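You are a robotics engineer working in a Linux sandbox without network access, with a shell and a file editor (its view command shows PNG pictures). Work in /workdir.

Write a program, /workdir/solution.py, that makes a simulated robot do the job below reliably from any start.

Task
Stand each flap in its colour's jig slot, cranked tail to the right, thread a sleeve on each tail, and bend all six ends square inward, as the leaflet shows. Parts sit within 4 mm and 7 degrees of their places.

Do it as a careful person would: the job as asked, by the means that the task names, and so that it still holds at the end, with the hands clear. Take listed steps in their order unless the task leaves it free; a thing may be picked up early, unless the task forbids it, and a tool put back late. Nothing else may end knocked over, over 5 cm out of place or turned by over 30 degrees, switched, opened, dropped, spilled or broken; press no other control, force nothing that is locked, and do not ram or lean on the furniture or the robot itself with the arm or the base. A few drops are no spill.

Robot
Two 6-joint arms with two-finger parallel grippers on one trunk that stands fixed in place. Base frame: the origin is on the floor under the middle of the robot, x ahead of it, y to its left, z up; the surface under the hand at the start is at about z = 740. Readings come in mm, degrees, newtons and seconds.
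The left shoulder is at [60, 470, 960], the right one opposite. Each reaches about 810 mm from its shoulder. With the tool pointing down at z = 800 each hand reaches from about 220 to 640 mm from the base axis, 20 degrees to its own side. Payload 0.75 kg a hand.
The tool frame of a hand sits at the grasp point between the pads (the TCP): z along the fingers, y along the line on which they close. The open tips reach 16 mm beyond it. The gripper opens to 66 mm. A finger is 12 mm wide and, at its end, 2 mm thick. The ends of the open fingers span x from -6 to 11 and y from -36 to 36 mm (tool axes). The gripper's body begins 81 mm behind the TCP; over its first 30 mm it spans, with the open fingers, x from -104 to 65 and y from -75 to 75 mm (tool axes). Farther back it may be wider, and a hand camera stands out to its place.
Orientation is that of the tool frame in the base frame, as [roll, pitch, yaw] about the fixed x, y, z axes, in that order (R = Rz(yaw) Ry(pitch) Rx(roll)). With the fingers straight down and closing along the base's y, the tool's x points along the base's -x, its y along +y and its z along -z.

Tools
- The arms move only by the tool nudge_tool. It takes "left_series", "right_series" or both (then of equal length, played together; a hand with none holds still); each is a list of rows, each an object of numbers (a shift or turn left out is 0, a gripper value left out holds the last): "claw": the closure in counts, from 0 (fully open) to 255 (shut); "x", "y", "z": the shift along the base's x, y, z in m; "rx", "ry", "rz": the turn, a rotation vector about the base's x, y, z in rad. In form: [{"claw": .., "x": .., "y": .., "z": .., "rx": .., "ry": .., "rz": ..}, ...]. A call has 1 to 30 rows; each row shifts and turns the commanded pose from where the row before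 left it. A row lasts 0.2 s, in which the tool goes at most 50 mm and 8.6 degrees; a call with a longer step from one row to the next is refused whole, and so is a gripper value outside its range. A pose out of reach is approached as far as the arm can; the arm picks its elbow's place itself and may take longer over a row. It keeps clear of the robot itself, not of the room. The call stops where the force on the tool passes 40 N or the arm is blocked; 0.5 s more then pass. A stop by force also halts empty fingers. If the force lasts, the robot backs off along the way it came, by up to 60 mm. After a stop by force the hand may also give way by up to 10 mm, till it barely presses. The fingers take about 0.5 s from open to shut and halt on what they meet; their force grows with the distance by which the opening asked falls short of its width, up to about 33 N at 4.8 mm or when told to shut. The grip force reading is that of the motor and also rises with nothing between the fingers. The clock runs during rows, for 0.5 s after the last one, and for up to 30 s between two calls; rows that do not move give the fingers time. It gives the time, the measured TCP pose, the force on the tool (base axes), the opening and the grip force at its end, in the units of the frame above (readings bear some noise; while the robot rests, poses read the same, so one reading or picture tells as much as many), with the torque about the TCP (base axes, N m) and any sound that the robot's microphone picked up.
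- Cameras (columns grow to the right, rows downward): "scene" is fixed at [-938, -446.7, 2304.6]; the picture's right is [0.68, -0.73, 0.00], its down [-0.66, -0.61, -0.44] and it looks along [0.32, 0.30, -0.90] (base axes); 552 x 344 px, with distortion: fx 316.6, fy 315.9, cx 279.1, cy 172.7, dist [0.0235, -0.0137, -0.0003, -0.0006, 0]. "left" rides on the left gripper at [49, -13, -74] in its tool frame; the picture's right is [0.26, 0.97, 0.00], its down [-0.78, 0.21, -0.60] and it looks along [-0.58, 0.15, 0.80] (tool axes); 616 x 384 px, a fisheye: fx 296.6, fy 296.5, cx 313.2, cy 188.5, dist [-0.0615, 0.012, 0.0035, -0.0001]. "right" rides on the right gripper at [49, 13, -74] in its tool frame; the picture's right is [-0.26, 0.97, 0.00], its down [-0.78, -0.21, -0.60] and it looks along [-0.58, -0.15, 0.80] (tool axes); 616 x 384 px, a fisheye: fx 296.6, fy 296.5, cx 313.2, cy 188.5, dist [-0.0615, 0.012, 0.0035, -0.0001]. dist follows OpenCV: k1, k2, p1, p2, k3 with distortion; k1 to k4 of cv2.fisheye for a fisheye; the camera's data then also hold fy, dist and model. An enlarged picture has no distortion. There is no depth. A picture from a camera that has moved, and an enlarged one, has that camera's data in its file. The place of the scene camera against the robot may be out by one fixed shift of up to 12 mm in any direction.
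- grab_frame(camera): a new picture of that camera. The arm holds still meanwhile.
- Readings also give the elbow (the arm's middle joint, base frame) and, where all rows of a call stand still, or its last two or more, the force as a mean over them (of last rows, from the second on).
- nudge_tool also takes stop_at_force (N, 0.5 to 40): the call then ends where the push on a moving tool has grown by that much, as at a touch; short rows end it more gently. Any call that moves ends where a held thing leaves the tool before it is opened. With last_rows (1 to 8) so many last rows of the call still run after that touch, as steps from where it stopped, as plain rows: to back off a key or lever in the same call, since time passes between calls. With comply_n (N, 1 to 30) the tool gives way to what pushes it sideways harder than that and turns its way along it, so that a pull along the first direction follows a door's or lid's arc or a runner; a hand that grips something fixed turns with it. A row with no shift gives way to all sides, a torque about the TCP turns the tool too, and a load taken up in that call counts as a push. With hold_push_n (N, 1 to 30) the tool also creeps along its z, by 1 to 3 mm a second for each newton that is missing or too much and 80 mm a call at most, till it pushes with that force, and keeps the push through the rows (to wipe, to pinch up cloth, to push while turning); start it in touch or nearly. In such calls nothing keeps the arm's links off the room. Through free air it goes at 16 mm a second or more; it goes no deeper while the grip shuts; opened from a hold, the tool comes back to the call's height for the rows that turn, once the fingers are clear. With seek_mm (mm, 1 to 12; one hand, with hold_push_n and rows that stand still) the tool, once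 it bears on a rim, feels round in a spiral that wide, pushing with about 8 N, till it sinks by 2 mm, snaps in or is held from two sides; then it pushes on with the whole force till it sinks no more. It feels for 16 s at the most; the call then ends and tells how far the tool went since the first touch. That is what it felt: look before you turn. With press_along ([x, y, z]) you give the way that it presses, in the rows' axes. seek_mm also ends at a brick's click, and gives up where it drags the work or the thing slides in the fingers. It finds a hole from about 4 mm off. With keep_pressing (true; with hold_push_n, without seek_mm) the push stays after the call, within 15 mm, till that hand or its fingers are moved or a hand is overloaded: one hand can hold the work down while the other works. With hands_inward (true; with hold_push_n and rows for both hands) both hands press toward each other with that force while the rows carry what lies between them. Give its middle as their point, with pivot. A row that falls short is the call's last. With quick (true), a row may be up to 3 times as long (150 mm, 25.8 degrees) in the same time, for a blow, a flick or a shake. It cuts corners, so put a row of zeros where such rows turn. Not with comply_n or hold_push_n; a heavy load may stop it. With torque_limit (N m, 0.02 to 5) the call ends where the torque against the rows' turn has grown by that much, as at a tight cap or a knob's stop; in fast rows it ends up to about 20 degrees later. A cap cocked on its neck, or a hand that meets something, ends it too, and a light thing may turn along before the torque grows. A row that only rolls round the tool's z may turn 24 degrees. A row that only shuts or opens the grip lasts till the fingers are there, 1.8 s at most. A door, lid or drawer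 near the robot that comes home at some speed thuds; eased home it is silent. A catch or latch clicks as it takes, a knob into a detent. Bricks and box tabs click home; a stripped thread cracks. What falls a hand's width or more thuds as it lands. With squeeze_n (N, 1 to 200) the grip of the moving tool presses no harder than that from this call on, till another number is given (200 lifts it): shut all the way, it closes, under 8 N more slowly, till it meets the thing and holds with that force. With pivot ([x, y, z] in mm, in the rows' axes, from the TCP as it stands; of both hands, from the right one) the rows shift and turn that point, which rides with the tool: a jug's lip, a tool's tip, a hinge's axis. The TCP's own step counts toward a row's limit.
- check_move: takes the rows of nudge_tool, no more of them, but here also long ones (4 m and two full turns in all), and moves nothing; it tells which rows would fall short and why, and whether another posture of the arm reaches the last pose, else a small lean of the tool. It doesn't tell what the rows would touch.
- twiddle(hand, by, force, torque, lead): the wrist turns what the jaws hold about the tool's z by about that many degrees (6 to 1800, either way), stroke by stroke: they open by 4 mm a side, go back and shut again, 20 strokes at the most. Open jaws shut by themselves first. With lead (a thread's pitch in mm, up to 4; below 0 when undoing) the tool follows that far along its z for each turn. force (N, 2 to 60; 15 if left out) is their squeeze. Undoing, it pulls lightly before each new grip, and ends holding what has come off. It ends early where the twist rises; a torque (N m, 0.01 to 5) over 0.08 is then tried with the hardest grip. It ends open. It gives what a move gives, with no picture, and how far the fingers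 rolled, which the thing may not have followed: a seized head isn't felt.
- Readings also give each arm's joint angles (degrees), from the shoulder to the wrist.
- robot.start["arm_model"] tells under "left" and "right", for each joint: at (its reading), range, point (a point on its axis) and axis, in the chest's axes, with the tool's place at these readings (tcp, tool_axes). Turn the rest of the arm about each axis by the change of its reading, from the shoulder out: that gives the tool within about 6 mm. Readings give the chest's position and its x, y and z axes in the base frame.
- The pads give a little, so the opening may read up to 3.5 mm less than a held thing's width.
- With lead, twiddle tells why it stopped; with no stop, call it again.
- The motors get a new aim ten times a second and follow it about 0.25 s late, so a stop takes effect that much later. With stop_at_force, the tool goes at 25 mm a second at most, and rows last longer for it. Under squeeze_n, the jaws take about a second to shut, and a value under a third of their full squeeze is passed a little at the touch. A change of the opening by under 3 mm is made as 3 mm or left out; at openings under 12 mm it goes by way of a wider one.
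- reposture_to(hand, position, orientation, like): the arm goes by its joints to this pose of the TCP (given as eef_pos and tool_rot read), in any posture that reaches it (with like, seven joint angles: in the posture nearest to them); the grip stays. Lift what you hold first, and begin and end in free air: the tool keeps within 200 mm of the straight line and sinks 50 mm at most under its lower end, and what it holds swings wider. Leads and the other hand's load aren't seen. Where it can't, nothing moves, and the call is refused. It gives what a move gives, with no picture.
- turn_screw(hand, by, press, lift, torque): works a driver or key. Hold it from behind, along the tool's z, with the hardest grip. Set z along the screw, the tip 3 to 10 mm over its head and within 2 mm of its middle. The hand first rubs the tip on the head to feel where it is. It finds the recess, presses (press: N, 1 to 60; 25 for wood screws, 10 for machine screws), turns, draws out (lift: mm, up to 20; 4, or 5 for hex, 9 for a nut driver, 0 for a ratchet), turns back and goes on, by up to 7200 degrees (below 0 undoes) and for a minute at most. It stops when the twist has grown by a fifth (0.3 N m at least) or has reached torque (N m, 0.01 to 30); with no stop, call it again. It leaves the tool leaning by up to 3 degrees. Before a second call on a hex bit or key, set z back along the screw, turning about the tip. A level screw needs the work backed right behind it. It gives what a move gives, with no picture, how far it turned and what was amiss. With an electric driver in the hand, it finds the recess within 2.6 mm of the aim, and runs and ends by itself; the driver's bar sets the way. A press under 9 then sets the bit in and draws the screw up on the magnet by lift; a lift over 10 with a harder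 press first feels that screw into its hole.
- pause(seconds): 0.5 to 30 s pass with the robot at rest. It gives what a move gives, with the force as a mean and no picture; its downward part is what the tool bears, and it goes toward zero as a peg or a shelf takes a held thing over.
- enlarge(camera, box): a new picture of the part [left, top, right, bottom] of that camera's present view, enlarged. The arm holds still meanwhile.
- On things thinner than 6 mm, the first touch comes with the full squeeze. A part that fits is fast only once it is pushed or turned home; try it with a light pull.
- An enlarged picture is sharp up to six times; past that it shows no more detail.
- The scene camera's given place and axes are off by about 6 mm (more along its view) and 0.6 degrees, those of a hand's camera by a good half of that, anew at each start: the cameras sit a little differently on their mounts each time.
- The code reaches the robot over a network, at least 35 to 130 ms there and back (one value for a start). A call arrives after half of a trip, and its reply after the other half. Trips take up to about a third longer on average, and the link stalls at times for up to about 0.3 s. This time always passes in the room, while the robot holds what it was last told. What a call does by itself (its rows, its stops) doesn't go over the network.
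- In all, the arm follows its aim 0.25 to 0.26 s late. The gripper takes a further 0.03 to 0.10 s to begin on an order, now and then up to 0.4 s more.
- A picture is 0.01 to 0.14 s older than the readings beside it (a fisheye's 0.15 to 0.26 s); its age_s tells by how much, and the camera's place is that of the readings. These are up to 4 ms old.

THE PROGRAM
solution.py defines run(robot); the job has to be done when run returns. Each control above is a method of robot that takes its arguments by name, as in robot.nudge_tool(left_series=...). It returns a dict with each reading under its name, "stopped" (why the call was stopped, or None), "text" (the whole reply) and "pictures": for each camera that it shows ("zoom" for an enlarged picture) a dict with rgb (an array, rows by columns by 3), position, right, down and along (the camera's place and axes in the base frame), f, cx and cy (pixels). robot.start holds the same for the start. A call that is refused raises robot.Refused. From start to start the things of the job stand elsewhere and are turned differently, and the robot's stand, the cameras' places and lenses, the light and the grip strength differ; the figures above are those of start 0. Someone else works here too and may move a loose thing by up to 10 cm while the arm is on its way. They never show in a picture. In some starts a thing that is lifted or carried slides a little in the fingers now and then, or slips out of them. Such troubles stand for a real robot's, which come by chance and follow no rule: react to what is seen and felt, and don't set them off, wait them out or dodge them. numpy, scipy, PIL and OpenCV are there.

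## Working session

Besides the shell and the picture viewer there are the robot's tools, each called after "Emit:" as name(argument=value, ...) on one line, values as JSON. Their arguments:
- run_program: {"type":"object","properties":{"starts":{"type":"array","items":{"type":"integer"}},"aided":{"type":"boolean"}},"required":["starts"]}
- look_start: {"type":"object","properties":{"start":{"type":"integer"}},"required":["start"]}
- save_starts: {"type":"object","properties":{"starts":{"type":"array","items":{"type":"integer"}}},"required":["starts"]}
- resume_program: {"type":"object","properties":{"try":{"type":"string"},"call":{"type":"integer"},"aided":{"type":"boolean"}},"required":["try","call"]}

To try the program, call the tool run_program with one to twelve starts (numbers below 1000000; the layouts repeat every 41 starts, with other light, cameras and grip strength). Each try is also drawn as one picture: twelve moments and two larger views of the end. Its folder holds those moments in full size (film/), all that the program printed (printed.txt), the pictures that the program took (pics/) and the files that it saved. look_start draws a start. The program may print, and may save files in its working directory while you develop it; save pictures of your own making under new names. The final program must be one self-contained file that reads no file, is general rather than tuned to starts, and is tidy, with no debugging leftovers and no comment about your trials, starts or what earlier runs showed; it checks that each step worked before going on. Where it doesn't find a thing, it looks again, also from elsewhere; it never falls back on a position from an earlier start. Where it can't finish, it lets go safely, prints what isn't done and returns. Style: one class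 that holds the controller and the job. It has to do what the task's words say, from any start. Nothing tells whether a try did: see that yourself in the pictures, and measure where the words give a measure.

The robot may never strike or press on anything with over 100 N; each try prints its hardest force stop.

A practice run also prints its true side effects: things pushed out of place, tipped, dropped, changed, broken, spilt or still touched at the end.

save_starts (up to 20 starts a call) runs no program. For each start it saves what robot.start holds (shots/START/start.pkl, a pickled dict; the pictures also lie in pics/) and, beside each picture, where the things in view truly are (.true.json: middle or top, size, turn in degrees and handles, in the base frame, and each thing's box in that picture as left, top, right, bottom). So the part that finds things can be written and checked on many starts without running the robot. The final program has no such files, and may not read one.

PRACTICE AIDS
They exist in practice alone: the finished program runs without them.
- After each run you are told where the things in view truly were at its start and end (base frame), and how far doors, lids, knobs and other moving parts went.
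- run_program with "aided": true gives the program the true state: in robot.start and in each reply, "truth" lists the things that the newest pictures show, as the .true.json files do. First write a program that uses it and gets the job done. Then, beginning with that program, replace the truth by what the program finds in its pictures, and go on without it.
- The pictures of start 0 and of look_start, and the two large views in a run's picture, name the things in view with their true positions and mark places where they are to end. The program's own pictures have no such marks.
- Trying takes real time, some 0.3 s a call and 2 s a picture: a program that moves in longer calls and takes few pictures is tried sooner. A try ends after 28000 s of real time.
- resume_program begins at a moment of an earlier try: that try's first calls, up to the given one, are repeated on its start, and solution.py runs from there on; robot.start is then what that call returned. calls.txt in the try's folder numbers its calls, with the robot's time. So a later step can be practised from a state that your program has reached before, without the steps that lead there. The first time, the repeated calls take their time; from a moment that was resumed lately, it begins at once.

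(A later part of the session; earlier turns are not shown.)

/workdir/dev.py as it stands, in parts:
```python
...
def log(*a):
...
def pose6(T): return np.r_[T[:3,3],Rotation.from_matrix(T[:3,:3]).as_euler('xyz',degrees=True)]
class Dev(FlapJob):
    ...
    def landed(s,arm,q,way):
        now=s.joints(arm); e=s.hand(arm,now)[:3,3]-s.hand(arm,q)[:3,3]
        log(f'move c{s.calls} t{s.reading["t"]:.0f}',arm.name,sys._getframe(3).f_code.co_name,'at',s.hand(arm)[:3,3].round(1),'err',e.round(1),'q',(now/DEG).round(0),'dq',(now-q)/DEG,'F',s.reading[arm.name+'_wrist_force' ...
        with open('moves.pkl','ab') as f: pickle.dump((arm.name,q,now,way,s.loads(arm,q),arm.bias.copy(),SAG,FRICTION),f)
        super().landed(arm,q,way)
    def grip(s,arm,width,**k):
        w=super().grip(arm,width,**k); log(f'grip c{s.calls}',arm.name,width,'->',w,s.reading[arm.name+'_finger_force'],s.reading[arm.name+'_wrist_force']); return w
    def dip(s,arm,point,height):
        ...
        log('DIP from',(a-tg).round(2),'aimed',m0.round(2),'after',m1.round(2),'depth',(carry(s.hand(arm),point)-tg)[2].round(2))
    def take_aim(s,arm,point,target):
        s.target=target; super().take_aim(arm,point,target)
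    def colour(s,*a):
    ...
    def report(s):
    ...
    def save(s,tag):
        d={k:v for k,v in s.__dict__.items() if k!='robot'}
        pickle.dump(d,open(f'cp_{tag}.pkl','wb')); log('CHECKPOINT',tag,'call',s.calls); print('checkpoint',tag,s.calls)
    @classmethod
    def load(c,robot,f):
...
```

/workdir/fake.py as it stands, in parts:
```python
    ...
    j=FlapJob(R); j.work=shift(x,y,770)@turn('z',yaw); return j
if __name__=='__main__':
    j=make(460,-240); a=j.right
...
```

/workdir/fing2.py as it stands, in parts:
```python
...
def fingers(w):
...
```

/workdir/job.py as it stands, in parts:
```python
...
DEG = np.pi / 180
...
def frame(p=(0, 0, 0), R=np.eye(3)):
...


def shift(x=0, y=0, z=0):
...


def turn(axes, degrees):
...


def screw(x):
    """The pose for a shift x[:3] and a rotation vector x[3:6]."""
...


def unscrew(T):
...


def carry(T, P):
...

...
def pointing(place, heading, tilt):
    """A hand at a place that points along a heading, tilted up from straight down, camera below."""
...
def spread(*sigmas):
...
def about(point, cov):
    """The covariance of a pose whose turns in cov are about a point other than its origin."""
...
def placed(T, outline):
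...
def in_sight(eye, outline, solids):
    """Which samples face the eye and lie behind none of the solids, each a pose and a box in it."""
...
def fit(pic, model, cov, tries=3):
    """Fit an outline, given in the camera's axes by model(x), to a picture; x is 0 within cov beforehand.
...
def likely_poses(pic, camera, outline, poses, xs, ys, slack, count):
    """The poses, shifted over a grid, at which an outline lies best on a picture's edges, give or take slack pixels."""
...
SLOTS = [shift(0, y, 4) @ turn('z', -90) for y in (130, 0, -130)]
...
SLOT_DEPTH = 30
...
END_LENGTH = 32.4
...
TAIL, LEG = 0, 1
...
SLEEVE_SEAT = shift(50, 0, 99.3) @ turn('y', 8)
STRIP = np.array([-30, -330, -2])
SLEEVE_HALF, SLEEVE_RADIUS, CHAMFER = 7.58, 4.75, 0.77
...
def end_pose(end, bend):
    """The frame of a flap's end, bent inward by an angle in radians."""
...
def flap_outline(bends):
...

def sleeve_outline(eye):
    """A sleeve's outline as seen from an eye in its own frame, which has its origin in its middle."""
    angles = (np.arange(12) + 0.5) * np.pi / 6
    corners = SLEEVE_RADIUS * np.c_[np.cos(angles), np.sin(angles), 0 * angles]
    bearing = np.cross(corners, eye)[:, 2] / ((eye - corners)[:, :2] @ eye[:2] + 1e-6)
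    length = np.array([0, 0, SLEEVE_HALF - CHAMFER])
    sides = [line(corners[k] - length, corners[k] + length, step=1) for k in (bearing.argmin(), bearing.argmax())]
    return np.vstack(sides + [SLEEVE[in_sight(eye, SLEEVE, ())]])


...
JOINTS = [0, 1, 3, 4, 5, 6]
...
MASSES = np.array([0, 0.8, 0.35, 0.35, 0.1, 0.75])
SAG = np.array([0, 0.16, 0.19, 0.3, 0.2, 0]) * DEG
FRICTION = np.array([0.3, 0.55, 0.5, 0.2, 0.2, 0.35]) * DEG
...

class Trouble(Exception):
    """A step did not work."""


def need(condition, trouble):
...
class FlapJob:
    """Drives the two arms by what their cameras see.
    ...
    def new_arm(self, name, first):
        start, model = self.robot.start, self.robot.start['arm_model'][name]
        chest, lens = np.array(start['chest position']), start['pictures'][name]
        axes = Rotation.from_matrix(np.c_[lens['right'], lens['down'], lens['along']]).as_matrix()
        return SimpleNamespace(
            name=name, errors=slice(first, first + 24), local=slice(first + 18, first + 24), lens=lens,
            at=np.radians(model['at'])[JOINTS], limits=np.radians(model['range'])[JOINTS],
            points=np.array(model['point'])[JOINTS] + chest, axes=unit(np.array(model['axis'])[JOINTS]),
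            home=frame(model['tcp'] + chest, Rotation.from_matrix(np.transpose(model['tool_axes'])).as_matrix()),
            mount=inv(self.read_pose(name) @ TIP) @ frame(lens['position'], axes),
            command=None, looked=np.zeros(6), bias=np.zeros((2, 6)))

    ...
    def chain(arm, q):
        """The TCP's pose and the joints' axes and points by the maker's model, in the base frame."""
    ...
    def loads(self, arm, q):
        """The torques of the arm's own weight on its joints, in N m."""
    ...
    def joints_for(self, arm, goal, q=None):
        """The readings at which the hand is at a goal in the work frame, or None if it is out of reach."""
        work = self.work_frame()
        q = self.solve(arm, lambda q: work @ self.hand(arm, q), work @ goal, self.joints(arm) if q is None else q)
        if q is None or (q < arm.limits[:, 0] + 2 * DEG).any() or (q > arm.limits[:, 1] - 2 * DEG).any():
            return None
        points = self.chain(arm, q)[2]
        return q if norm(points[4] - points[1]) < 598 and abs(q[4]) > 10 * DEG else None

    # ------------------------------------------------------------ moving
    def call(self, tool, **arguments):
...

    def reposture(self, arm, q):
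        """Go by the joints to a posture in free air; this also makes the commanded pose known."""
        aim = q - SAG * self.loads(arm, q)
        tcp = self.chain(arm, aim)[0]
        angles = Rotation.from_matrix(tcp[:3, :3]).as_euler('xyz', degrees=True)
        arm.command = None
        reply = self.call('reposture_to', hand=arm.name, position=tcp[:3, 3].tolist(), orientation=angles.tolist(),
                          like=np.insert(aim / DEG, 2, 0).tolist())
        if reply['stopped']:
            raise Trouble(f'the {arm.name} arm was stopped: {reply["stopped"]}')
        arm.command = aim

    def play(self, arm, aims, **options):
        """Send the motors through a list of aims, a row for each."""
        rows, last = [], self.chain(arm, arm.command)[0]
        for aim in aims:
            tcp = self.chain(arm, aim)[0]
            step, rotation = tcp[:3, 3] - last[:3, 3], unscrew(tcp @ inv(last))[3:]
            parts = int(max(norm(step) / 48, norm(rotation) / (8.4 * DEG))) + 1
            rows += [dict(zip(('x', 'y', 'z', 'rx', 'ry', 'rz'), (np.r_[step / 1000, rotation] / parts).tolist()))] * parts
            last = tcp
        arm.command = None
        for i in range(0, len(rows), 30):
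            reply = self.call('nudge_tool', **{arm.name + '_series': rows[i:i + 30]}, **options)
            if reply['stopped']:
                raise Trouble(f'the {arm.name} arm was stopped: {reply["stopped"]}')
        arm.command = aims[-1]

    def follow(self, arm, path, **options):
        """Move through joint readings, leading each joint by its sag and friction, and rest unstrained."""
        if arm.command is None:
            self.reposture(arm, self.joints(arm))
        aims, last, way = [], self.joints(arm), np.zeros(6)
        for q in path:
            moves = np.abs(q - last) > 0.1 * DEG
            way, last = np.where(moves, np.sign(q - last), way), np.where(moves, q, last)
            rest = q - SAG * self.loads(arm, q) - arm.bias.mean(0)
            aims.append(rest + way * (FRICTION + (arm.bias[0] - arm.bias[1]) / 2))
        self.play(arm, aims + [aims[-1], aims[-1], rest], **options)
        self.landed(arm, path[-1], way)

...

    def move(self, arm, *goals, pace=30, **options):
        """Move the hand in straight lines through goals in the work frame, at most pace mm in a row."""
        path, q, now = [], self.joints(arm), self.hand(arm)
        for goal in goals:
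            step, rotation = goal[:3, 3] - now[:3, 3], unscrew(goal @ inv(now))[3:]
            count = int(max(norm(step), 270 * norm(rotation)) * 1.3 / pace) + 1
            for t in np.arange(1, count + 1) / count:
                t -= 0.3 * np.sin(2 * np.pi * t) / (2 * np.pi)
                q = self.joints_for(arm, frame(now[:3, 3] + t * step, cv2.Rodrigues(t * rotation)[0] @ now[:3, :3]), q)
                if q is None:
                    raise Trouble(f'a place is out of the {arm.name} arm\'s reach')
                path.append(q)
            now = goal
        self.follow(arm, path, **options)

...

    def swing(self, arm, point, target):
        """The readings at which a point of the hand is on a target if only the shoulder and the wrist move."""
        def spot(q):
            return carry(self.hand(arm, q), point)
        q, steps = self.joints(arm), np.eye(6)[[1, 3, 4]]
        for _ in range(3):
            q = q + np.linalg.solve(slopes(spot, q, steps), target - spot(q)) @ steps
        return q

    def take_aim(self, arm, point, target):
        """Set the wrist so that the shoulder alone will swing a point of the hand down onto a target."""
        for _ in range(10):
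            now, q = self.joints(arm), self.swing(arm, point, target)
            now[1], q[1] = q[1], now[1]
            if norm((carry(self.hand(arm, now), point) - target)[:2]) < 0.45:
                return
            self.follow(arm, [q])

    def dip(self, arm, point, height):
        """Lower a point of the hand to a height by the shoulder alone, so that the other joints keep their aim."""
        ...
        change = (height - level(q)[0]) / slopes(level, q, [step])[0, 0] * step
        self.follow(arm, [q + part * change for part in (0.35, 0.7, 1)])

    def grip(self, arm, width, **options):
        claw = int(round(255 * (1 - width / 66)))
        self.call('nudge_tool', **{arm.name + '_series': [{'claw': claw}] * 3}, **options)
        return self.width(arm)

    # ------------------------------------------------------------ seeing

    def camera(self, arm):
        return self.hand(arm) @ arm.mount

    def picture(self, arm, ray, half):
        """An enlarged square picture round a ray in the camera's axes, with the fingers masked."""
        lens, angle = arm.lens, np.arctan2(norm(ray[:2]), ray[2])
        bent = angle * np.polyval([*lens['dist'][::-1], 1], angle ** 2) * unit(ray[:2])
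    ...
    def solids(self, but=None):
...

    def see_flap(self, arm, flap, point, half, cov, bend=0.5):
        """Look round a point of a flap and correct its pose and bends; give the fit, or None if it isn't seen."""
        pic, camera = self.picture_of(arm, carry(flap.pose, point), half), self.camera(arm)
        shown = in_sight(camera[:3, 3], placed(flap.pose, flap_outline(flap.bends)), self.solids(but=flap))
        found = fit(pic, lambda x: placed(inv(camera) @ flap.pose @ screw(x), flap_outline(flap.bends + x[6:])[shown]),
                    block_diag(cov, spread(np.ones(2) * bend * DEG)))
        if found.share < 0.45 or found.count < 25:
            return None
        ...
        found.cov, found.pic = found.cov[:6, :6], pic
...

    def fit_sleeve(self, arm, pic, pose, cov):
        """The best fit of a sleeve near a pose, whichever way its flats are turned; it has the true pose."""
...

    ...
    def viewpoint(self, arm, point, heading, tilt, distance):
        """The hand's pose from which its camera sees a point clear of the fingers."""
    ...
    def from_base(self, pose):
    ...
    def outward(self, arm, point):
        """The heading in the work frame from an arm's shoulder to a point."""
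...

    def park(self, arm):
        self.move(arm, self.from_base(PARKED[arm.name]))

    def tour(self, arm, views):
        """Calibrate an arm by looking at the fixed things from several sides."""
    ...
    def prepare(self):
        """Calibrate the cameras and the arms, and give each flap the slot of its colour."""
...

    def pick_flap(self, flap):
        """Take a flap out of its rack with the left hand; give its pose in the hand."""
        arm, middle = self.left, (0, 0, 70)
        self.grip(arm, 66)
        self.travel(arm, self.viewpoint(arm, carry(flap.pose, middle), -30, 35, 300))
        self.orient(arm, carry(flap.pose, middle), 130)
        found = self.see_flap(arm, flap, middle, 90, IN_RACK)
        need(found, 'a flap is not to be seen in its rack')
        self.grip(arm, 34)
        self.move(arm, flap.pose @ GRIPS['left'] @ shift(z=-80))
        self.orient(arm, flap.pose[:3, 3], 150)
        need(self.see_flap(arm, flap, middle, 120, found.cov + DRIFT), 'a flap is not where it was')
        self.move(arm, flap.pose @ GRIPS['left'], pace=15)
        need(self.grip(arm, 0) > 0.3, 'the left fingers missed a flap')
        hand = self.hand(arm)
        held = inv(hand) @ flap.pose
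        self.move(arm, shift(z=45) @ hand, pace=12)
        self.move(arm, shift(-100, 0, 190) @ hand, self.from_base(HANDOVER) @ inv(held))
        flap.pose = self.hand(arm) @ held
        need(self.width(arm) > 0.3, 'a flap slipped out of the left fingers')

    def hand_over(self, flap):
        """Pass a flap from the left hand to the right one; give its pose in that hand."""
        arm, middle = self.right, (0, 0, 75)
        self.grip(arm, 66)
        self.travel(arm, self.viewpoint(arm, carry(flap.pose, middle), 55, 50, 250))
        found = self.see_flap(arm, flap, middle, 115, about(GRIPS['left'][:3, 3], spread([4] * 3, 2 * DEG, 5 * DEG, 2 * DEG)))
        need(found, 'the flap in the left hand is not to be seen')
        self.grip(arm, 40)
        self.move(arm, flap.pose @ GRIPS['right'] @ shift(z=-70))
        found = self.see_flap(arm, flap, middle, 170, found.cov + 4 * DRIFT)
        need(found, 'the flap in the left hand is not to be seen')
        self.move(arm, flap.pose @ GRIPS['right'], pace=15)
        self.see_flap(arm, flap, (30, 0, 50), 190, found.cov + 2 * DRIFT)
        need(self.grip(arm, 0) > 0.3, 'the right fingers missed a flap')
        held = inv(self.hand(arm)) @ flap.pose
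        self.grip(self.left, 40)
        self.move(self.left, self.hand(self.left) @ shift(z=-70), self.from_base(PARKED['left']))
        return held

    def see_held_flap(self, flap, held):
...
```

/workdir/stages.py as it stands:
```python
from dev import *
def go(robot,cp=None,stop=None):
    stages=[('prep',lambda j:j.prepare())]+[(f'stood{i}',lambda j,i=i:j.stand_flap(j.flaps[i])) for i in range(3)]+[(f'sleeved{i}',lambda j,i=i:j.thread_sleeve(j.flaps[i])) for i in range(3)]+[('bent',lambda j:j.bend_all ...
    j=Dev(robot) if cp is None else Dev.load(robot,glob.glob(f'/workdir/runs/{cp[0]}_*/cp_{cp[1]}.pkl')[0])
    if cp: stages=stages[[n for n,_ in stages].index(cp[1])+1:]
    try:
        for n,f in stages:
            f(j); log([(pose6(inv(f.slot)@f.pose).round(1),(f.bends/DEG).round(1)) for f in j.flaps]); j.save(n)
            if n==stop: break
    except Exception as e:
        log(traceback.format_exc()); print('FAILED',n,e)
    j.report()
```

```bash
cd /workdir && python - <<'E'
s=open('job.py').read()
def rep(a,b,n=1):
    global s
    assert s.count(a)>=1,a
    assert n==0 or s.count(a)==n,(a,s.count(a))
    s=s.replace(a,b)
def between(a,b,new):
    global s
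    i=s.index(a); k=s.index(b,i) if b else len(s)
    s=s[:i]+new+s[k:]

rep('''def sleeve_outline(eye):''','''def upright(pose):
    """A standing flap's pose without its sideways lean."""
    return pose @ shift(z=10) @ screw((0, 0, 0, -np.arcsin(pose[2, 1]), 0, 0)) @ shift(z=-10)


def pinched(held):
    """A flap's pose in a hand once the fingers have pulled its plane into their own."""
    held = screw(np.r_[0, 0, 0, np.cross(held[:3, 1], (0, np.sign(held[1, 1]), 0))]) @ held
    return shift(y=-held[1, 3]) @ held


def swung(point, step, most):
    """Turns of a flap in its own plane about a point, the smaller ones first."""
    angles = sorted(np.arange(-most, most + 1, step), key=abs)[1:]
    return [frame(point) @ turn('y', angle) @ inv(frame(point)) for angle in angles]


def sleeve_outline(eye):''')

between('SAG = np.array','class Trouble','''SAG = np.array([0, 0.165, 0.17, 0.45, 0.25, 0]) * DEG
FRICTION = np.array([0.27, 0.12, 0.24, 0.18, 0.17, 0.28]) * DEG
LOAD_FRICTION = np.array([0, 0.095, 0.07, 0, 0, 0]) * DEG
LOCAL_ERROR = spread([0.7] * 3, [0.25 * DEG] * 3)
ARM_ERROR = spread([1 * DEG] * 3, [2.2 * DEG] * 3, [0.3 * DEG] * 3, [1 * DEG] * 3, [1] * 3, [0.35 * DEG] * 3, np.diag(LOCAL_ERROR) ** 0.5)

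LEFT_GRIP, RIGHT_GRIP = pointing((-8, 0, 58), 0, 52), pointing((25, 0, 48), 180, 45)
PLIERS = [turn('z', yaw) @ pointing((0, 7, 20), 90, 90 - tilt) for tilt in (0, 12) for yaw in (0, -7, 7, -14, 14)]
STAND_OFF = shift(z=-55)
OVERBEND = [5 * DEG, 4 * DEG]
OVERHEAD = 205
PARKED = {'left': pointing((330, 330, 1050), 0, 10), 'right': pointing((330, -330, 1050), 0, 10)}
WRIST_DOWN, WRIST_UP = np.radians([30, 10, 100, 0, 70, 0]), np.radians([30, 0, 120, 0, -60, 0])
HANDOVER = shift(400, 0, 950) @ turn('z', -90)

IN_RACK = spread(2, 1, 0.5, 2 * DEG, 1 * DEG, 1 * DEG)
IN_SLOT = spread(2, 1, 2, 2 * DEG, 1.5 * DEG, 1 * DEG)
LEANING = about((0, 0, 10), spread(1, 0.5, 0.3, 2 * DEG, 0.3 * DEG, 0.5 * DEG))
DRIFT = spread([0.5] * 3, [0.3 * DEG] * 3)


''')
rep('''        return SimpleNamespace(
            name=name,''','''        limits = np.radians(model['range'])[JOINTS]
        limits[2, 0] = 28 * DEG
        return SimpleNamespace(
            name=name,''')
rep("limits=np.radians(model['range'])[JOINTS],","limits=limits,")
rep("command=None, looked","command=None, held=None, looked")
rep('''        if q is None or (q < arm.limits[:, 0] + 2 * DEG).any() or (q > arm.limits[:, 1] - 2 * DEG).any():
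            return None
        points = self.chain(arm, q)[2]
        return q if norm(points[4] - points[1]) < 598 and abs(q[4]) > 10 * DEG else None
''','''        return q if q is not None and self.slack(arm, q) > 1.5 * DEG else None

    @staticmethod
    def slack(arm, q):
        """How far a posture is from the nearest joint limit and from a stretched wrist."""
        return min((q - arm.limits[:, 0]).min(), (arm.limits[:, 1] - q).min(), abs(q[4]) - 8 * DEG)
''')
rep('''            rest = q - SAG * self.loads(arm, q) - arm.bias.mean(0)
            aims.append(rest + way * (FRICTION + (arm.bias[0] - arm.bias[1]) / 2))
        self.play(arm, aims + [aims[-1], aims[-1], rest], **options)''','''            loads = self.loads(arm, q)
            rest = q - SAG * loads - arm.bias.mean(0)
            aims.append(rest + way * (FRICTION + LOAD_FRICTION * np.abs(loads) + (arm.bias[0] - arm.bias[1]) / 2))
        self.play(arm, aims + [aims[-1], aims[-1], rest])''')
rep("def follow(self, arm, path, **options):","def follow(self, arm, path):")
rep("def play(self, arm, aims, **options):","def play(self, arm, aims):")
rep("rows[i:i + 30]}, **options)","rows[i:i + 30]})")
between("    def move(self, arm","    def swing(",'''    def plan(self, arm, goals, pace, q):
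        """The readings along straight lines from q through goals, at most pace mm apart; None if out of reach."""
        path, now = [], self.hand(arm, q)
        for goal in goals:
            step, rotation = goal[:3, 3] - now[:3, 3], unscrew(goal @ inv(now))[3:]
            count = int(max(norm(step), 270 * norm(rotation)) * 1.3 / pace) + 1
            for t in np.arange(1, count + 1) / count:
                t -= 0.3 * np.sin(2 * np.pi * t) / (2 * np.pi)
                q = self.joints_for(arm, frame(now[:3, 3] + t * step, cv2.Rodrigues(t * rotation)[0] @ now[:3, :3]), q)
                if q is None:
                    return None
                path.append(q)
            now = goal
        return path

    def move(self, arm, *goals, pace=30):
        """Move the hand in straight lines through goals in the work frame."""
        path = self.plan(arm, goals, pace, self.joints(arm))
        need(path, f'a place is out of reach of the {arm.name} arm')
        self.follow(arm, path)

    def settle(self, arm, goal, pace):
        """Move to a goal, and once more if friction has held the hand back."""
        self.move(arm, goal, pace=pace)
        if norm(self.hand(arm)[:3, 3] - goal[:3, 3]) > 2.5:
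            self.move(arm, goal, pace=pace)

    def travel(self, arm, *choices):
        """Go to the first of some poses that is well in reach, by way of a height at which the hand clears the flaps."""
        for margin in (8 * DEG, 0):
            for goal in choices:
                ways = [shift(z=OVERHEAD - pose[2, 3]) @ pose for pose in (self.hand(arm), goal) if pose[2, 3] < OVERHEAD - 5]
                path = self.plan(arm, ways + [goal], 42, self.joints(arm))
                if path and self.slack(arm, path[-1]) > margin:
                    return self.follow(arm, path)
        raise Trouble(f'a place is out of reach of the {arm.name} arm')

    def flip_wrist(self, arm, goal, posture):
        """Rise, and go to a goal with the wrist bent the other way."""
        hand = self.hand(arm)
        if hand[2, 3] < 265:
            self.move(arm, shift(z=270 - hand[2, 3]) @ hand)
        q = self.joints_for(arm, goal, posture)
        need(q is not None, f'a place is out of reach of the {arm.name} arm')
        self.reposture(arm, q)

    def park(self, arm):
        if self.joints(arm)[4] < 0:
            self.flip_wrist(arm, self.from_base(PARKED[arm.name]), WRIST_DOWN)
        else:
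            self.travel(arm, self.from_base(PARKED[arm.name]))

''')
rep('''    def park(self, arm):
        self.move(arm, self.from_base(PARKED[arm.name]))

''','')
rep("def take_aim(self, arm, point, target):","def take_aim(self, arm, point, target, within):")
rep("[:2]) < 0.45:","[:2]) < within:")
between("    def grip(self","    # ------------------------------------------------------------ seeing",'''    def grip(self, arm, width):
        self.call('nudge_tool', **{arm.name + '_series': [{'claw': int(round(255 * (1 - width / 66)))}] * 3})
        if width > 0:
            arm.held = None
        return self.width(arm)

    def holds(self, arm):
        return arm.held is not None and self.width(arm) > 0.25

''')
between("    def see_flap(self","    def fit_sleeve(",'''    def see_flap(self, arm, flap, point, half, cov, bend=0.5, guesses=()):
        """Look round a point of a flap and correct its pose and bends; give the fit, or None if it isn't seen.

        Where the flap is not plainly near its last pose, the guesses for how it has moved are tried too.
        """
        pic, camera, fits = self.picture_of(arm, carry(flap.pose, point), half), self.camera(arm), []
        for guess in (shift(), *guesses):
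            pose = flap.pose @ guess
            shown = in_sight(camera[:3, 3], placed(pose, flap_outline(flap.bends)), self.solids(but=flap))
            found = fit(pic, lambda x: placed(inv(camera) @ pose @ screw(x), flap_outline(flap.bends + x[6:])[shown]),
                        block_diag(cov, spread(np.ones(2) * bend * DEG)))
            found.pose = pose @ screw(found.x)
            if found.share > 0.5 and found.count >= 25:
                fits.append(found)
                if found.share > 0.7:
                    break
        if not fits:
            return None
        found = max(fits, key=lambda found: found.merit)
        flap.pose, flap.bends = found.pose, flap.bends + found.x[6:]
        found.cov, found.pic = found.cov[:6, :6], pic
        return found

''')
between("    def pick_flap(self",None,'''    def pick_flap(self, flap):
        """Take a flap out of its rack with the left hand."""
        arm, middle = self.left, (0, 0, 70)
        self.grip(arm, 66)
        self.travel(arm, self.viewpoint(arm, carry(flap.pose, middle), -30, 35, 300))
        self.orient(arm, carry(flap.pose, middle), 130)
        found = self.see_flap(arm, flap, middle, 90, IN_RACK, guesses=swung((0, 0, 10), 5, 25))
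        need(found, 'a flap is not to be seen in its rack')
        self.grip(arm, 34)
        self.move(arm, upright(flap.pose) @ LEFT_GRIP @ shift(z=-80))
        self.orient(arm, flap.pose[:3, 3], 150)
        need(self.see_flap(arm, flap, middle, 120, found.cov + DRIFT), 'a flap is not where it was')
        self.settle(arm, upright(flap.pose) @ LEFT_GRIP, 15)
        need(self.grip(arm, 0) > 0.25, 'the left fingers missed a flap')
        arm.held = pinched(inv(self.hand(arm)) @ flap.pose)
        self.move(arm, shift(z=45) @ self.hand(arm), pace=12)

    def hand_over(self, flap):
        """Pass a flap from the left hand to the right one."""
        left, arm, middle = self.left, self.right, (0, 0, 75)
        self.move(left, shift(-100, 0, max(OVERHEAD + 25 - self.hand(left)[2, 3], 0)) @ self.hand(left),
                  self.from_base(HANDOVER) @ LEFT_GRIP)
        flap.pose = self.hand(left) @ left.held
        self.grip(arm, 66)
        self.travel(arm, self.viewpoint(arm, carry(flap.pose, middle), 55, 50, 250))
        found = self.see_flap(arm, flap, middle, 115, about(LEFT_GRIP[:3, 3], spread([4] * 3, 2 * DEG, 4 * DEG, 2 * DEG)),
                              guesses=swung(LEFT_GRIP[:3, 3], 8, 64))
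        need(found, 'the flap in the left hand is not to be seen')
        left.held = pinched(inv(self.hand(left)) @ flap.pose)
        tail_up = np.clip(np.arcsin(flap.pose[2, 0]) / DEG, 0, 13)
        grip = RIGHT_GRIP @ turn('y', -tail_up)
        self.grip(arm, 40)
        self.move(arm, flap.pose @ grip @ shift(z=-70))
        found = self.see_flap(arm, flap, middle, 170, found.cov + 4 * DRIFT)
        need(found, 'the flap in the left hand is not to be seen')
        self.settle(arm, flap.pose @ grip, 15)
        self.see_flap(arm, flap, (30, 0, 50), 190, found.cov + 2 * DRIFT)
        need(self.grip(arm, 0) > 0.25, 'the right fingers missed a flap')
        arm.held = pinched(inv(self.hand(arm)) @ flap.pose)
        self.grip(left, 40)
        self.move(left, self.hand(left) @ shift(z=-70), self.from_base(PARKED['left']))

    def face_slot(self, slot):
        """Bring the left camera to where it sees the face of a flap in or over a slot."""
        arm, point = self.left, carry(slot, (0, 0, 90))
        self.grip(arm, 66)
        self.travel(arm, *[self.viewpoint(arm, point, heading, 45, distance)
                           for distance in (320, 380, 440, 500) for heading in (-45, -55, -63)])
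        need(self.orient(arm, carry(slot, (0, 0, 10)), 110), 'the left camera does not see the jig')

    def watch_held_flap(self, flap):
        """Find with the left camera how a flap has slid in the right fingers, whose own camera sees it edge on."""
        arm, point = self.right, carry(inv(self.right.held), (0, 0, 0))
        need(self.holds(arm), 'a flap slipped out of the right fingers')
        flap.pose = self.hand(arm) @ arm.held
        need(self.see_flap(self.left, flap, (0, 0, 70), 85, about(point, spread(4, 0.7, 4, 0.7 * DEG, 4 * DEG, 0.7 * DEG)),
                           guesses=swung(point, 8, 64)), 'the flap in the right hand is not to be seen')
        slid = unscrew(inv(arm.held) @ inv(self.hand(arm)) @ flap.pose) * (1, 0, 1, 0, 1, 0)
        if norm(slid[:3]) > 2.5 or abs(slid[4]) > 1.5 * DEG:
            arm.held = arm.held @ screw(slid)
        return flap.pose

    def see_held_flap(self, flap, doubt):
        """Find the jig and the plane of the flap in the right hand afresh."""
        arm = self.right
        flap.pose = self.hand(arm) @ arm.held
        self.orient(arm, carry(flap.slot, (0, 0, SLOT_DEPTH)), 130)
        flap.pose = self.hand(arm) @ arm.held
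        cov = about(RIGHT_GRIP[:3, 3], spread(0.2, 0.6 * doubt, 0.2, doubt * DEG, 0.2 * DEG, doubt * DEG))
        if self.see_flap(arm, flap, (20, 0, 25), 130, cov):
            arm.held = inv(self.hand(arm)) @ flap.pose

    def insert_flap(self, flap):
        """Lower the flap in the right hand into its slot, and let go once it is seen to be down."""
        arm, slot = self.right, flap.slot
        if self.hand(arm)[2, 3] > OVERHEAD:
            self.move(arm, shift(-70, 0, 170) @ slot @ inv(arm.held))
        self.move(arm, shift(z=65) @ slot @ inv(arm.held))
        self.orient(arm, carry(slot, (0, 0, SLOT_DEPTH)), 130)
        self.face_slot(slot)
        self.watch_held_flap(flap)
        self.see_held_flap(flap, 1)
        for _ in range(8):
            self.move(arm, shift(z=SLOT_DEPTH + 8) @ slot @ inv(arm.held), pace=10)
            self.see_held_flap(flap, 0.3)
            foot, mouth = arm.held[:3, 3], carry(slot, (0, 0, SLOT_DEPTH - 0.5))
            self.take_aim(arm, foot, mouth, 0.7)
            self.dip(arm, foot, mouth[2] - 8)
            self.see_held_flap(flap, 0.3)
            if carry(inv(slot), self.watch_held_flap(flap)[:3, 3])[2] < SLOT_DEPTH - 4:
                self.move(arm, slot @ inv(arm.held), pace=8)
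                self.watch_held_flap(flap)
                if self.seated(flap, 5, 3):
                    break
        else:
            raise Trouble('a flap does not go into its slot')
        self.grip(arm, 30)
        self.move(arm, self.hand(arm) @ shift(z=-70))

    def regrip_flap(self, flap):
        """Take a flap that stands askew in its slot with the right hand again."""
        arm, grip = self.right, upright(flap.pose) @ RIGHT_GRIP
        self.grip(arm, 30)
        self.travel(arm, grip @ shift(z=-70))
        self.orient(arm, carry(flap.slot, (0, 0, SLOT_DEPTH)), 130)
        self.settle(arm, grip, 15)
        need(self.grip(arm, 0) > 0.25, 'the right fingers missed a flap')
        arm.held = pinched(inv(self.hand(arm)) @ flap.pose)
        self.move(arm, shift(z=45) @ self.hand(arm), pace=12)

    def inspect_flap(self, flap):
        """Look at a flap in its slot with the left camera."""
        flap.pose = self.seat(flap)
        need(self.see_flap(self.left, flap, (0, 0, 85), 80, IN_SLOT, 2, swung((0, 0, 20), 5, 30)), 'a flap is not in its slot')

    @staticmethod
    def seated(flap, distance=2.7, degrees=1.7):
        """Whether a flap is down in its slot and level, whichever way it leans in the slot's play."""
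        error = unscrew(inv(flap.slot) @ upright(flap.pose))
        return norm(error[:3]) < distance and abs(error[4]) < degrees * DEG

    @staticmethod
    def seat(flap):
        """The pose of a flap that is down in its slot and level, leaning as it does now."""
        error = unscrew(inv(flap.slot @ shift(z=10)) @ flap.pose @ shift(z=10))
        play = np.array([1, 0, 0, 3 * DEG, 0, 0])
        return flap.slot @ shift(z=10) @ screw(np.clip(error, -play, play)) @ shift(z=-10)

    def stand_flap(self, flap):
        if not self.holds(self.right):
            if norm(flap.pose[:3, 3] - flap.slot[:3, 3]) < 25:
                self.regrip_flap(flap)
            else:
                if not self.holds(self.left):
                    self.pick_flap(flap)
                self.hand_over(flap)
        self.insert_flap(flap)
        self.inspect_flap(flap)
        need(self.seated(flap), 'a flap does not sit in its slot')

    # ------------------------------------------------------------ threading the sleeves

    def find_sleeve(self):
        """The pose of the free sleeve nearest to the jig."""
        arm = self.right
        self.grip(arm, 66)
        self.travel(arm, self.viewpoint(arm, STRIP, self.outward(arm, STRIP) + 30, 15, 290))
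        self.orient(arm, STRIP, 150)
        pic, camera = self.picture_of(arm, STRIP, 100), self.camera(arm)
        grid = np.arange(-110, 110.0)
        poses = likely_poses(pic, camera, lambda pose: sleeve_outline(carry(inv(pose), camera[:3, 3]))[::2],
                             [frame(STRIP) @ shift(z=SLEEVE_HALF)], grid, grid, 1, 6)
        fits = [self.fit_sleeve(arm, pic, pose, spread(1, 1, 2, [0.3 * DEG] * 3)) for pose in poses]
        found = [found.pose for found in fits if found.share > 0.47 and found.count > 80]
        need(found, 'no sleeve is to be seen')
        return max(found, key=lambda pose: pose[1, 3])

    def pick_sleeve(self):
        """Take a sleeve with the right hand."""
        arm, sleeve = self.right, self.find_sleeve()
        grip = pointing((0, 0, 3.5), self.outward(arm, sleeve[:3, 3]) + 70, 30) @ shift(0.5, 0, 4)
        self.grip(arm, 30)
        for back, doubt in ((110, 4), (30, 1.5)):
            self.move(arm, frame(sleeve[:3, 3]) @ grip @ shift(z=-back))
            self.orient(arm, sleeve[:3, 3], 140)
            sleeve = self.see_sleeve(arm, frame(sleeve[:3, 3]), spread([doubt] * 3, [0.3 * DEG] * 3), 45)
            need(sleeve is not None, 'a sleeve is not where it was')
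        self.settle(arm, frame(sleeve[:3, 3]) @ grip, 10)
        held = inv(self.hand(arm)) @ frame(sleeve[:3, 3])
        need(6 < self.grip(arm, 0) < 10, 'the fingers missed a sleeve')
        arm.held = shift(y=-held[1, 3]) @ held
        self.move(arm, shift(z=40) @ self.hand(arm))

    def see_held_sleeve(self):
        arm = self.right
        need(self.holds(arm), 'a sleeve slipped out of the fingers')
        across = block_diag(arm.held[:3, :3], arm.held[:3, :3])
        cov = across.T @ spread(1.5, 0.3, 1.5, 1 * DEG, 4 * DEG, 1 * DEG) @ across
        sleeve = self.see_sleeve(arm, self.hand(arm) @ arm.held, cov, 36, held=True)
        need(sleeve is not None, 'the sleeve in the hand is not to be seen')
        arm.held = inv(self.hand(arm)) @ sleeve

    def over_tail(self, flap, height):
        """The hand's pose at which its sleeve is in line with a flap's tail, with its foot at a height over the tip."""
        line_up = flap.pose @ end_pose(TAIL, flap.bends[TAIL]) @ shift(z=END_LENGTH + SLEEVE_HALF + height)
        along = (line_up @ inv(self.right.held))[:3, 2]
        heading = self.outward(self.right, line_up[:3, 3]) - np.arctan2(along[1], along[0]) / DEG
        return line_up @ turn('z', heading) @ inv(self.right.held)

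    def see_tail(self, flap, half):
        """Find the jig and a flap afresh; give the tip of its tail."""
        self.orient(self.right, carry(flap.slot, (20, 0, SLOT_DEPTH)), 130)
        need(self.see_flap(self.right, flap, (35, 0, 115), half, LEANING, guesses=swung((0, 0, 10), 2, 6)), 'a tail is not to be seen')
        return carry(flap.pose @ end_pose(TAIL, flap.bends[TAIL]), (0, 0, END_LENGTH))

    def thread_sleeve(self, flap):
        arm, flap.pose = self.right, self.seat(flap)
        if not self.holds(arm):
            self.pick_sleeve()
        self.see_held_sleeve()
        self.travel(arm, self.over_tail(flap, 25) @ shift(z=-60))
        self.see_tail(flap, 95)
        self.see_held_sleeve()
        for _ in range(10):
            self.move(arm, self.over_tail(flap, 7), pace=15)
            tip = self.see_tail(flap, 80)
            self.see_held_sleeve()
            foot = carry(arm.held, (0, 0, -SLEEVE_HALF))
            self.take_aim(arm, foot, tip, 0.45)
            self.dip(arm, foot, tip[2] - 7)
            tip = self.see_tail(flap, 80)
            self.see_held_sleeve()
            inside = carry(inv(self.hand(arm) @ arm.held), tip)
            if inside[2] > 3 - SLEEVE_HALF and norm(inside[:2]) < 3:
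                break
            self.move(arm, shift(z=tip[2] + 7 - carry(self.hand(arm), foot)[2]) @ self.hand(arm), pace=15)
        else:
            raise Trouble('a sleeve does not go onto its tail')
        self.move(arm, self.over_tail(flap, -40), pace=10)
        self.grip(arm, 30)
        self.move(arm, shift(z=30) @ self.hand(arm) @ shift(z=-40))
        self.see_tail(flap, 90)
        need(self.see_sleeve(arm, flap.pose @ SLEEVE_SEAT, spread(1, 1, 2, [5 * DEG] * 2, 0.1 * DEG), 36) is not None,
             'a sleeve is not on its tail')

    # ------------------------------------------------------------ bending the ends

    def choose_pliers(self, flap, end):
        """The hand's pose on an end, as square to it as leaves the joints room for the whole bend."""
        def merit(pliers):
            q, slack = WRIST_UP, 9 * DEG
            for bend, back in ((0, STAND_OFF), (0, shift()), (45, shift()), (95, shift()), (90, STAND_OFF)):
                q = self.joints_for(self.right, flap.pose @ end_pose(end, bend * DEG) @ pliers @ back, q)
                if q is None:
                    return -np.inf
                slack = min(slack, self.slack(self.right, q))
            return slack - 0.2 * norm(unscrew(inv(PLIERS[0]) @ pliers)[3:])
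        return max(PLIERS, key=merit)

    def bend_end(self, flap, end):
        """Turn an end about its bending point until it is square and the flap is still down in its slot."""
        arm, pliers = self.right, self.choose_pliers(flap, end)
        if self.joints(arm)[4] > 0:
            self.flip_wrist(arm, SLOTS[1] @ pointing((-40, -65, 265), 90, 90), WRIST_UP)
        for _ in range(6):
            self.grip(arm, 50)
            self.move(arm, flap.pose @ end_pose(end, flap.bends[end]) @ pliers @ STAND_OFF)
            oriented = flap.bends[end] > 45 * DEG and self.orient(arm, carry(flap.slot, (0, 0, SLOT_DEPTH)), 150)
            need(self.see_flap(arm, flap, (0, 0, 115), 150, LEANING + about((0, 0, 120), 9 * DRIFT),
                               np.where(np.arange(2) == end, 4, 1), swung((0, 0, 10), 3, 12)), 'an end is not to be seen')
            start, level = flap.bends[end], not oriented or self.seated(flap)
            if abs(start - 90 * DEG) < 3 * DEG and level:
                return
            self.grip(arm, 20)
            self.settle(arm, flap.pose @ end_pose(end, start) @ pliers, 12)
            need(self.grip(arm, 0) > 0.25, 'the fingers missed an end')
            hold = frame(carry(inv(flap.pose @ end_pose(end, start)), self.hand(arm)[:3, 3]), pliers[:3, :3])
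            hold = hold @ shift(y=carry(inv(hold), pliers[:3, 3])[1])
            finish = 90 * DEG + np.clip(90 * DEG - start, -OVERBEND[end], OVERBEND[end])
            drop = unscrew(inv(flap.pose) @ shift(z=-1.5) @ (flap.pose if level else self.seat(flap)))
            parts = np.linspace(0, 1, int(abs(finish - start) / (5 * DEG)) + 3)[1:]
            self.move(arm, *[flap.pose @ screw(t * drop) @ end_pose(end, start + t * (finish - start)) @ hold for t in parts])
            flap.pose, flap.bends[end] = self.seat(flap), 90 * DEG
            self.grip(arm, 12)
            self.move(arm, self.hand(arm) @ shift(z=-25), pace=12)
        raise Trouble('an end does not come square')

    # ------------------------------------------------------------ the job

    def withdraw(self, arm):
        """Take a hand out of the work: straight up with what it holds, else backward with open fingers."""
        if self.hand(arm)[2, 3] > OVERHEAD + 60 or arm.looked is None:
            return
        stopped = arm.command is None
        if stopped:
            arm.command = self.joints(arm) - SAG * self.loads(arm, self.joints(arm))
        if self.holds(arm):
            self.move(arm, shift(z=60) @ self.hand(arm), pace=15)
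        else:
            self.grip(arm, max(self.width(arm), 20))
            self.move(arm, self.hand(arm) @ shift(z=-45), pace=15)
        if stopped:
            arm.command = None

    def attempt(self, step, *arguments):
        """Do a step; after trouble, get the hands out of the way and take it up again."""
        for tries_left in reversed(range(5)):
            try:
                return step(*arguments)
            except Trouble:
                for arm in (self.right, self.left):
                    self.withdraw(arm)
                if not tries_left:
                    raise
''')
rep(" or arm.looked is None:",":")
open('job.py','w').write(s)

d=open('dev.py').read()
d=d.replace('''    def take_aim(s,arm,point,target):
        s.target=target; super().take_aim(arm,point,target)''','''    def take_aim(s,arm,point,target,w):
        s.target=target; super().take_aim(arm,point,target,w)
    def withdraw(s,arm):
        if arm is s.right:
            e=sys.exc_info(); m=f'TROUBLE c{s.calls} p{s.npic} '+'>'.join(f.name for f in traceback.extract_tb(e[2])[1:] if f.name!='need')+f': {e[1]}'
            log(m); print(m[:260])
        super().withdraw(arm)
    def watch_held_flap(s,flap):
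        h=s.right.held.copy(); r=super().watch_held_flap(flap)
        log('WATCH',pose6(inv(h)@inv(s.hand(s.right))@flap.pose).round(1),'in slot',pose6(inv(flap.slot)@flap.pose).round(1)); return r''')
d=d.replace("def grip(s,arm,width,**k):\n        w=super().grip(arm,width,**k)","def grip(s,arm,width):\n        w=super().grip(arm,width)")
d=d.replace("; print('checkpoint',tag,s.calls)","")
d=d.replace("arm.bias.copy(),SAG,FRICTION)","arm.bias.copy(),SAG,FRICTION+LOAD_FRICTION*np.abs(s.loads(arm,q)))")
d=d.replace("sys._getframe(3).f_code.co_name","next(f.name for f in traceback.extract_stack()[::-1] if f.name not in('landed','follow','move','settle','travel'))")
open('dev.py','w').write(d)
open('stages.py','w').write('''from dev import *
def go(robot,cp=None,stop=None):
    stages=[('prep',lambda j:j.prepare())]+[(f'stood{i}',lambda j,i=i:j.attempt(j.stand_flap,j.flaps[i])) for i in range(3)]+[('parked',lambda j:j.park(j.left))]+[(f'sleeved{i}',lambda j,i=i:j.attempt(j.thread_sleeve,j.flaps[i])) for i in range(3)]+[(f'bent{e}{i}',lambda j,e=e,i=i:j.attempt(j.bend_end,j.flaps[i],e)) for e in(0,1) for i in range(3)]+[('end',lambda j:j.park(j.right))]
    j=Dev(robot) if cp is None else Dev.load(robot,glob.glob(f'/workdir/runs/{cp[0]}*/cp_{cp[1]}.pkl')[0])
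    if cp: stages=stages[[n for n,_ in stages].index(cp[1])+1:]
    try:
        for n,f in stages:
            f(j); log('STATE',*[f'{pose6(inv(f.slot)@f.pose).round(1)} {(f.bends/DEG).round(1)}' for f in j.flaps]); j.save(n)
            if n==stop: break
    except Exception as e:
        log(traceback.format_exc()); print('FAILED',n,e)
    j.report()
''')
E
cat > kin.py <<'E'
# ideal kinematic dry run over layouts
from fake import *
import traceback
class K(FlapJob):
    def __init__(s,x,y,yaw=0):
        super().__init__(R); s.q={a.name:FlapJob.joints(s,a) for a in(s.left,s.right)}; s.w={'left':66,'right':66}
        s.true=shift(x,y,770)@turn('z',yaw); s.worst={}; s.trace=[]
    def joints(s,a): return s.q[a.name]
    def width(s,a): return s.w[a.name]
    def note(s,a,path):
        who=next(f.name for f in traceback.extract_stack()[::-1] if f.name not in('note','follow','move','settle','travel','reposture','flip_wrist'))
        m=min(s.slack(a,q) for q in path)/DEG; k=a.name[0]+':'+who
        if m<s.worst.get(k,(99,))[0]: s.worst[k]=(m,min(path,key=lambda q:s.slack(a,q))/DEG)
        for q in path: s.q[a.name]=q; s.trace.append((who,a.name,dict(s.q),[f.pose for f in s.flaps]))
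    def follow(s,a,path): s.note(a,path)
    def reposture(s,a,q): s.note(a,[q])
    def grip(s,a,w):
        s.w[a.name]=w if w else s.thick
        if w: a.held=None
        return s.w[a.name]
    thick=.7
    def calibrate_mount(s,a): pass
    def find_jig(s): s.move(s.right,pointing((390,-250,1090),0,12)); s.work=s.true
    def orient(s,*a): return True
    def picture_of(s,*a): return None
    def colour(s,*a): return np.zeros(3)
    def see_flap(s,*a,**k): return SimpleNamespace(cov=DRIFT,pic=None)
    def see_sleeve(s,a,pose,*b,**k): return pose
    n=0
    def find_sleeve(s):
        a=s.right; s.travel(a, s.viewpoint(a, STRIP, s.outward(a, STRIP) + 30, 15, 290)); s.n+=1; s.thick=8
        return frame(STRIP)@shift(0,120-60*s.n,SLEEVE_HALF)
    def choose_pliers(s,f,e):
        p=super().choose_pliers(f,e); s.pl.append([i for i,P in enumerate(PLIERS) if P is p][0]); return p
    def all(s):
        s.pl=[]; s.prepare()
        for f in s.flaps: s.stand_flap(f)
        s.park(s.left)
        for f in s.flaps: s.thread_sleeve(f)
        for e in(0,1):
            for f in s.flaps: s.bend_end(f,e)
        s.park(s.right)
if __name__=='__main__':
  for x,y in [(460,-240),(460,-340),(560,-140),(510,-140),(460,-140),(560,-290),(510,-340),(410,-290)]:
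    k=K(x,y)
    try: k.all(); r='ok'
    except Trouble as e: r='FAIL '+'>'.join(f.name for f in traceback.extract_tb(sys.exc_info()[2])[2:])
    print(x,y,r,k.pl,{n:f'{m:.0f} {q.round()}' for n,(m,q) in k.worst.items() if m<9})
E
time python kin.py
```

```text
460 -240 ok [0, 0, 0, 0, 0, 0] {'l:hand_over': '7 [ 52.   1. 112.   7.  15.  -8.]', 'r:bend_end': '8 [ 28.  28. 159.  29. -97. -86.]'}
460 -340 FAIL stand_flap>insert_flap>face_slot>travel [] {'l:pick_flap': '6 [ 70.  64.  43. -55.  65.  92.]', 'l:hand_over': '9 [ 56.   7. 104.  -4.  17.   5.]'}
560 -140 ok [0, 0, 0, 5, 0, 0] {'l:pick_flap': '7 [ 31.  -4. 132. -51.  15.  61.]', 'l:hand_over': '6 [ 44.  -3. 117.  -7.  14.   8.]', 'r:bend_end': '6 [ 59.  64.  44.  93. -57. -77.]'}
510 -140 ok [0, 0, 0, 0, 0, 0] {'l:hand_over': '6 [ 46.  -4. 118.   6.  14.  -7.]', 'r:bend_end': '8 [ 64.  62.  57.  77. -68. -59.]'}
460 -140 ok [0, 0, 0, 0, 0, 0] {'l:hand_over': '6 [ 49.  -7. 122.  -5.  14.   6.]'}
560 -290 FAIL stand_flap>insert_flap>face_slot>travel [] {'l:pick_flap': '7 [ 59.  63.  45. -56.  55.  86.]', 'l:hand_over': '9 [ 51.   8. 104.  -8.  17.   9.]'}
510 -340 FAIL stand_flap>pick_flap>settle>move>need [] {}
410 -290 ok [0, 0, 9, 0, 0, 1] {'r:park': '8 [ 37.   8. 170.  37. -82.  89.]', 'l:hand_over': '7 [ 57.   2. 111.  -7.  15.   9.]', 'l:face_slot': '8 [ 78.  42.  36. -18.  61.  26.]', 'r:bend_end': '5 [  2.  -3. 173.  -7. -69. -24.]'}
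real	0m16.939s
user	0m16.922s
sys	0m0.096s
```

```bash
cd /workdir && python - <<'E'
s=open('job.py').read()
def rep(a,b,n=1):
    global s
    assert s.count(a)==n,(a,s.count(a))
    s=s.replace(a,b)
rep("pointing((-8, 0, 58), 0, 52), pointing((25, 0, 48), 180, 45)","pointing((-8, 0, 58), 0, 48), pointing((25, 0, 48), 180, 47)")
rep('''        self.move(left, shift(-100, 0, max(OVERHEAD + 25 - self.hand(left)[2, 3], 0)) @ self.hand(left),
                  self.from_base(HANDOVER) @ LEFT_GRIP)''','''        self.move(left, shift(z=max(OVERHEAD + 20 - self.hand(left)[2, 3], 0)) @ self.hand(left), self.from_base(HANDOVER) @ LEFT_GRIP)''')
rep('''self.viewpoint(arm, point, heading, 45, distance)
                           for distance in (320, 380, 440, 500) for heading in (-45, -55, -63)])''','''self.viewpoint(arm, point, heading, 50, distance)
                           for heading, distance in ((-45, 320), (-50, 380), (-55, 440), (-60, 500), (-63, 560), (-66, 620))])''')
rep('''        need(self.orient(arm, carry(slot, (0, 0, 10)), 110), 'the left camera does not see the jig')
''','''        need(self.orient(arm, carry(slot, (0, 0, 10)), self.span(arm, point, 140)), 'the left camera does not see the jig')
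''')
rep('''    def calibrate_mount(''','''    def span(self, arm, point, radius):
        """Half the size in pixels of a picture that shows everything within a radius of a point."""
        return int(np.clip(arm.lens['f'] * radius / norm(self.camera(arm)[:3, 3] - point), 45, 190))

    def calibrate_mount(''')
rep('''        need(self.see_flap(self.left, flap, (0, 0, 70), 85, about(point, spread(4, 0.7, 4, 0.7 * DEG, 4 * DEG, 0.7 * DEG)),
                           guesses=swung(point, 8, 64)), 'the flap in the right hand is not to be seen')''','''        cov = about(point, spread(4, 0.7, 4, 0.7 * DEG, 4 * DEG, 0.7 * DEG))
        need(self.see_flap(self.left, flap, (0, 0, 75), self.span(self.left, flap.pose[:3, 3], 100), cov, guesses=swung(point, 8, 64)),
             'the flap in the right hand is not to be seen')''')
rep('''        need(self.see_flap(self.left, flap, (0, 0, 85), 80, IN_SLOT, 2, swung((0, 0, 20), 5, 30)), 'a flap is not in its slot')''',
'''        need(self.see_flap(self.left, flap, (0, 0, 85), self.span(self.left, flap.pose[:3, 3], 90), IN_SLOT, 2, swung((0, 0, 20), 5, 30)),
             'a flap is not in its slot')''')
open('job.py','w').write(s)
k=open('kin.py').read()
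k=k.replace("    def choose_pliers","    def face_slot(s,sl):\n        super().face_slot(sl); s.pl.append(f'{norm(s.camera(s.left)[:3,3]-carry(sl,(0,0,90))):.0f}')\n    def choose_pliers")
open('kin.py','w').write(k)
E
python kin.py
```

```text
460 -240 ok ['320', '320', '380', 0, 0, 0, 0, 0, 0] {'r:bend_end': '8 [ 28.  28. 159.  29. -97. -86.]'}
460 -340 FAIL stand_flap>hand_over>move>need [] {'l:pick_flap': '6 [ 70.  64.  40. -50.  65.  87.]'}
560 -140 ok ['380', '320', '320', 0, 0, 0, 5, 0, 0] {'r:bend_end': '6 [ 59.  64.  44.  93. -57. -77.]'}
510 -140 ok ['380', '320', '320', 0, 0, 0, 0, 0, 0] {'r:bend_end': '8 [ 64.  62.  57.  77. -68. -59.]'}
460 -140 ok ['380', '320', '320', 0, 0, 0, 0, 0, 0] {}
560 -290 FAIL stand_flap>hand_over>move>need [] {'l:pick_flap': '6 [ 59.  64.  41. -49.  57.  80.]'}
510 -340 FAIL stand_flap>pick_flap>settle>move>need [] {}
410 -290 ok ['320', '320', '440', 0, 0, 9, 0, 0, 1] {'r:park': '8 [ 37.   8. 170.  37. -82.  89.]', 'r:bend_end': '5 [  2.  -3. 173.  -7. -69. -24.]'}
```

```bash
cd /workdir && sed -i 's/self.move(left, shift(z=max(OVERHEAD + 20 - self.hand(left)\[2, 3\], 0)) @ self.hand(left), self.from_base(HANDOVER) @ LEFT_GRIP)/self.move(left, shift(-70, 0, max(OVERHEAD + 20 - self.hand(left)[2, 3], 0)) @ self.hand(left), self.from_base(HANDOVER) @ LEFT_GRIP)/' job.py && python kin.py
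```

```text
460 -240 ok ['320', '320', '380', 0, 0, 0, 0, 0, 0] {'r:bend_end': '8 [ 28.  28. 159.  29. -97. -86.]'}
460 -340 ok ['320', '380', '500', 0, 0, 2, 0, 0, 1] {'l:pick_flap': '6 [ 70.  64.  40. -50.  65.  87.]', 'l:hand_over': '5 [ 76.  50.  33. -46.  84.  76.]'}
560 -140 ok ['380', '320', '320', 0, 0, 0, 5, 0, 0] {'r:bend_end': '6 [ 59.  64.  44.  93. -57. -77.]'}
510 -140 ok ['380', '320', '320', 0, 0, 0, 0, 0, 0] {'r:bend_end': '8 [ 64.  62.  57.  77. -68. -59.]'}
460 -140 ok ['380', '320', '320', 0, 0, 0, 0, 0, 0] {}
560 -290 ok ['320', '320', '500', 0, 0, 0, 0, 0, 0] {'l:pick_flap': '6 [ 59.  64.  41. -49.  57.  80.]'}
510 -340 FAIL stand_flap>pick_flap>settle>move>need [] {}
410 -290 ok ['320', '320', '440', 0, 0, 9, 0, 0, 1] {'r:park': '8 [ 37.   8. 170.  37. -82.  89.]', 'r:bend_end': '5 [  2.  -3. 173.  -7. -69. -24.]'}
```

```bash
cd /workdir && sed -i 's/self.move(left, shift(-70, 0, max/self.move(left, shift(-95, 0, max/' job.py && python kin.py | head -4
```

```text
460 -240 ok ['320', '320', '380', 0, 0, 0, 0, 0, 0] {'r:bend_end': '8 [ 28.  28. 159.  29. -97. -86.]'}
460 -340 ok ['320', '380', '500', 0, 0, 2, 0, 0, 1] {'l:pick_flap': '6 [ 70.  64.  40. -50.  65.  87.]'}
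560 -140 ok ['380', '320', '320', 0, 0, 0, 5, 0, 0] {'r:bend_end': '6 [ 59.  64.  44.  93. -57. -77.]'}
510 -140 ok ['380', '320', '320', 0, 0, 0, 0, 0, 0] {'r:bend_end': '8 [ 64.  62.  57.  77. -68. -59.]'}
```

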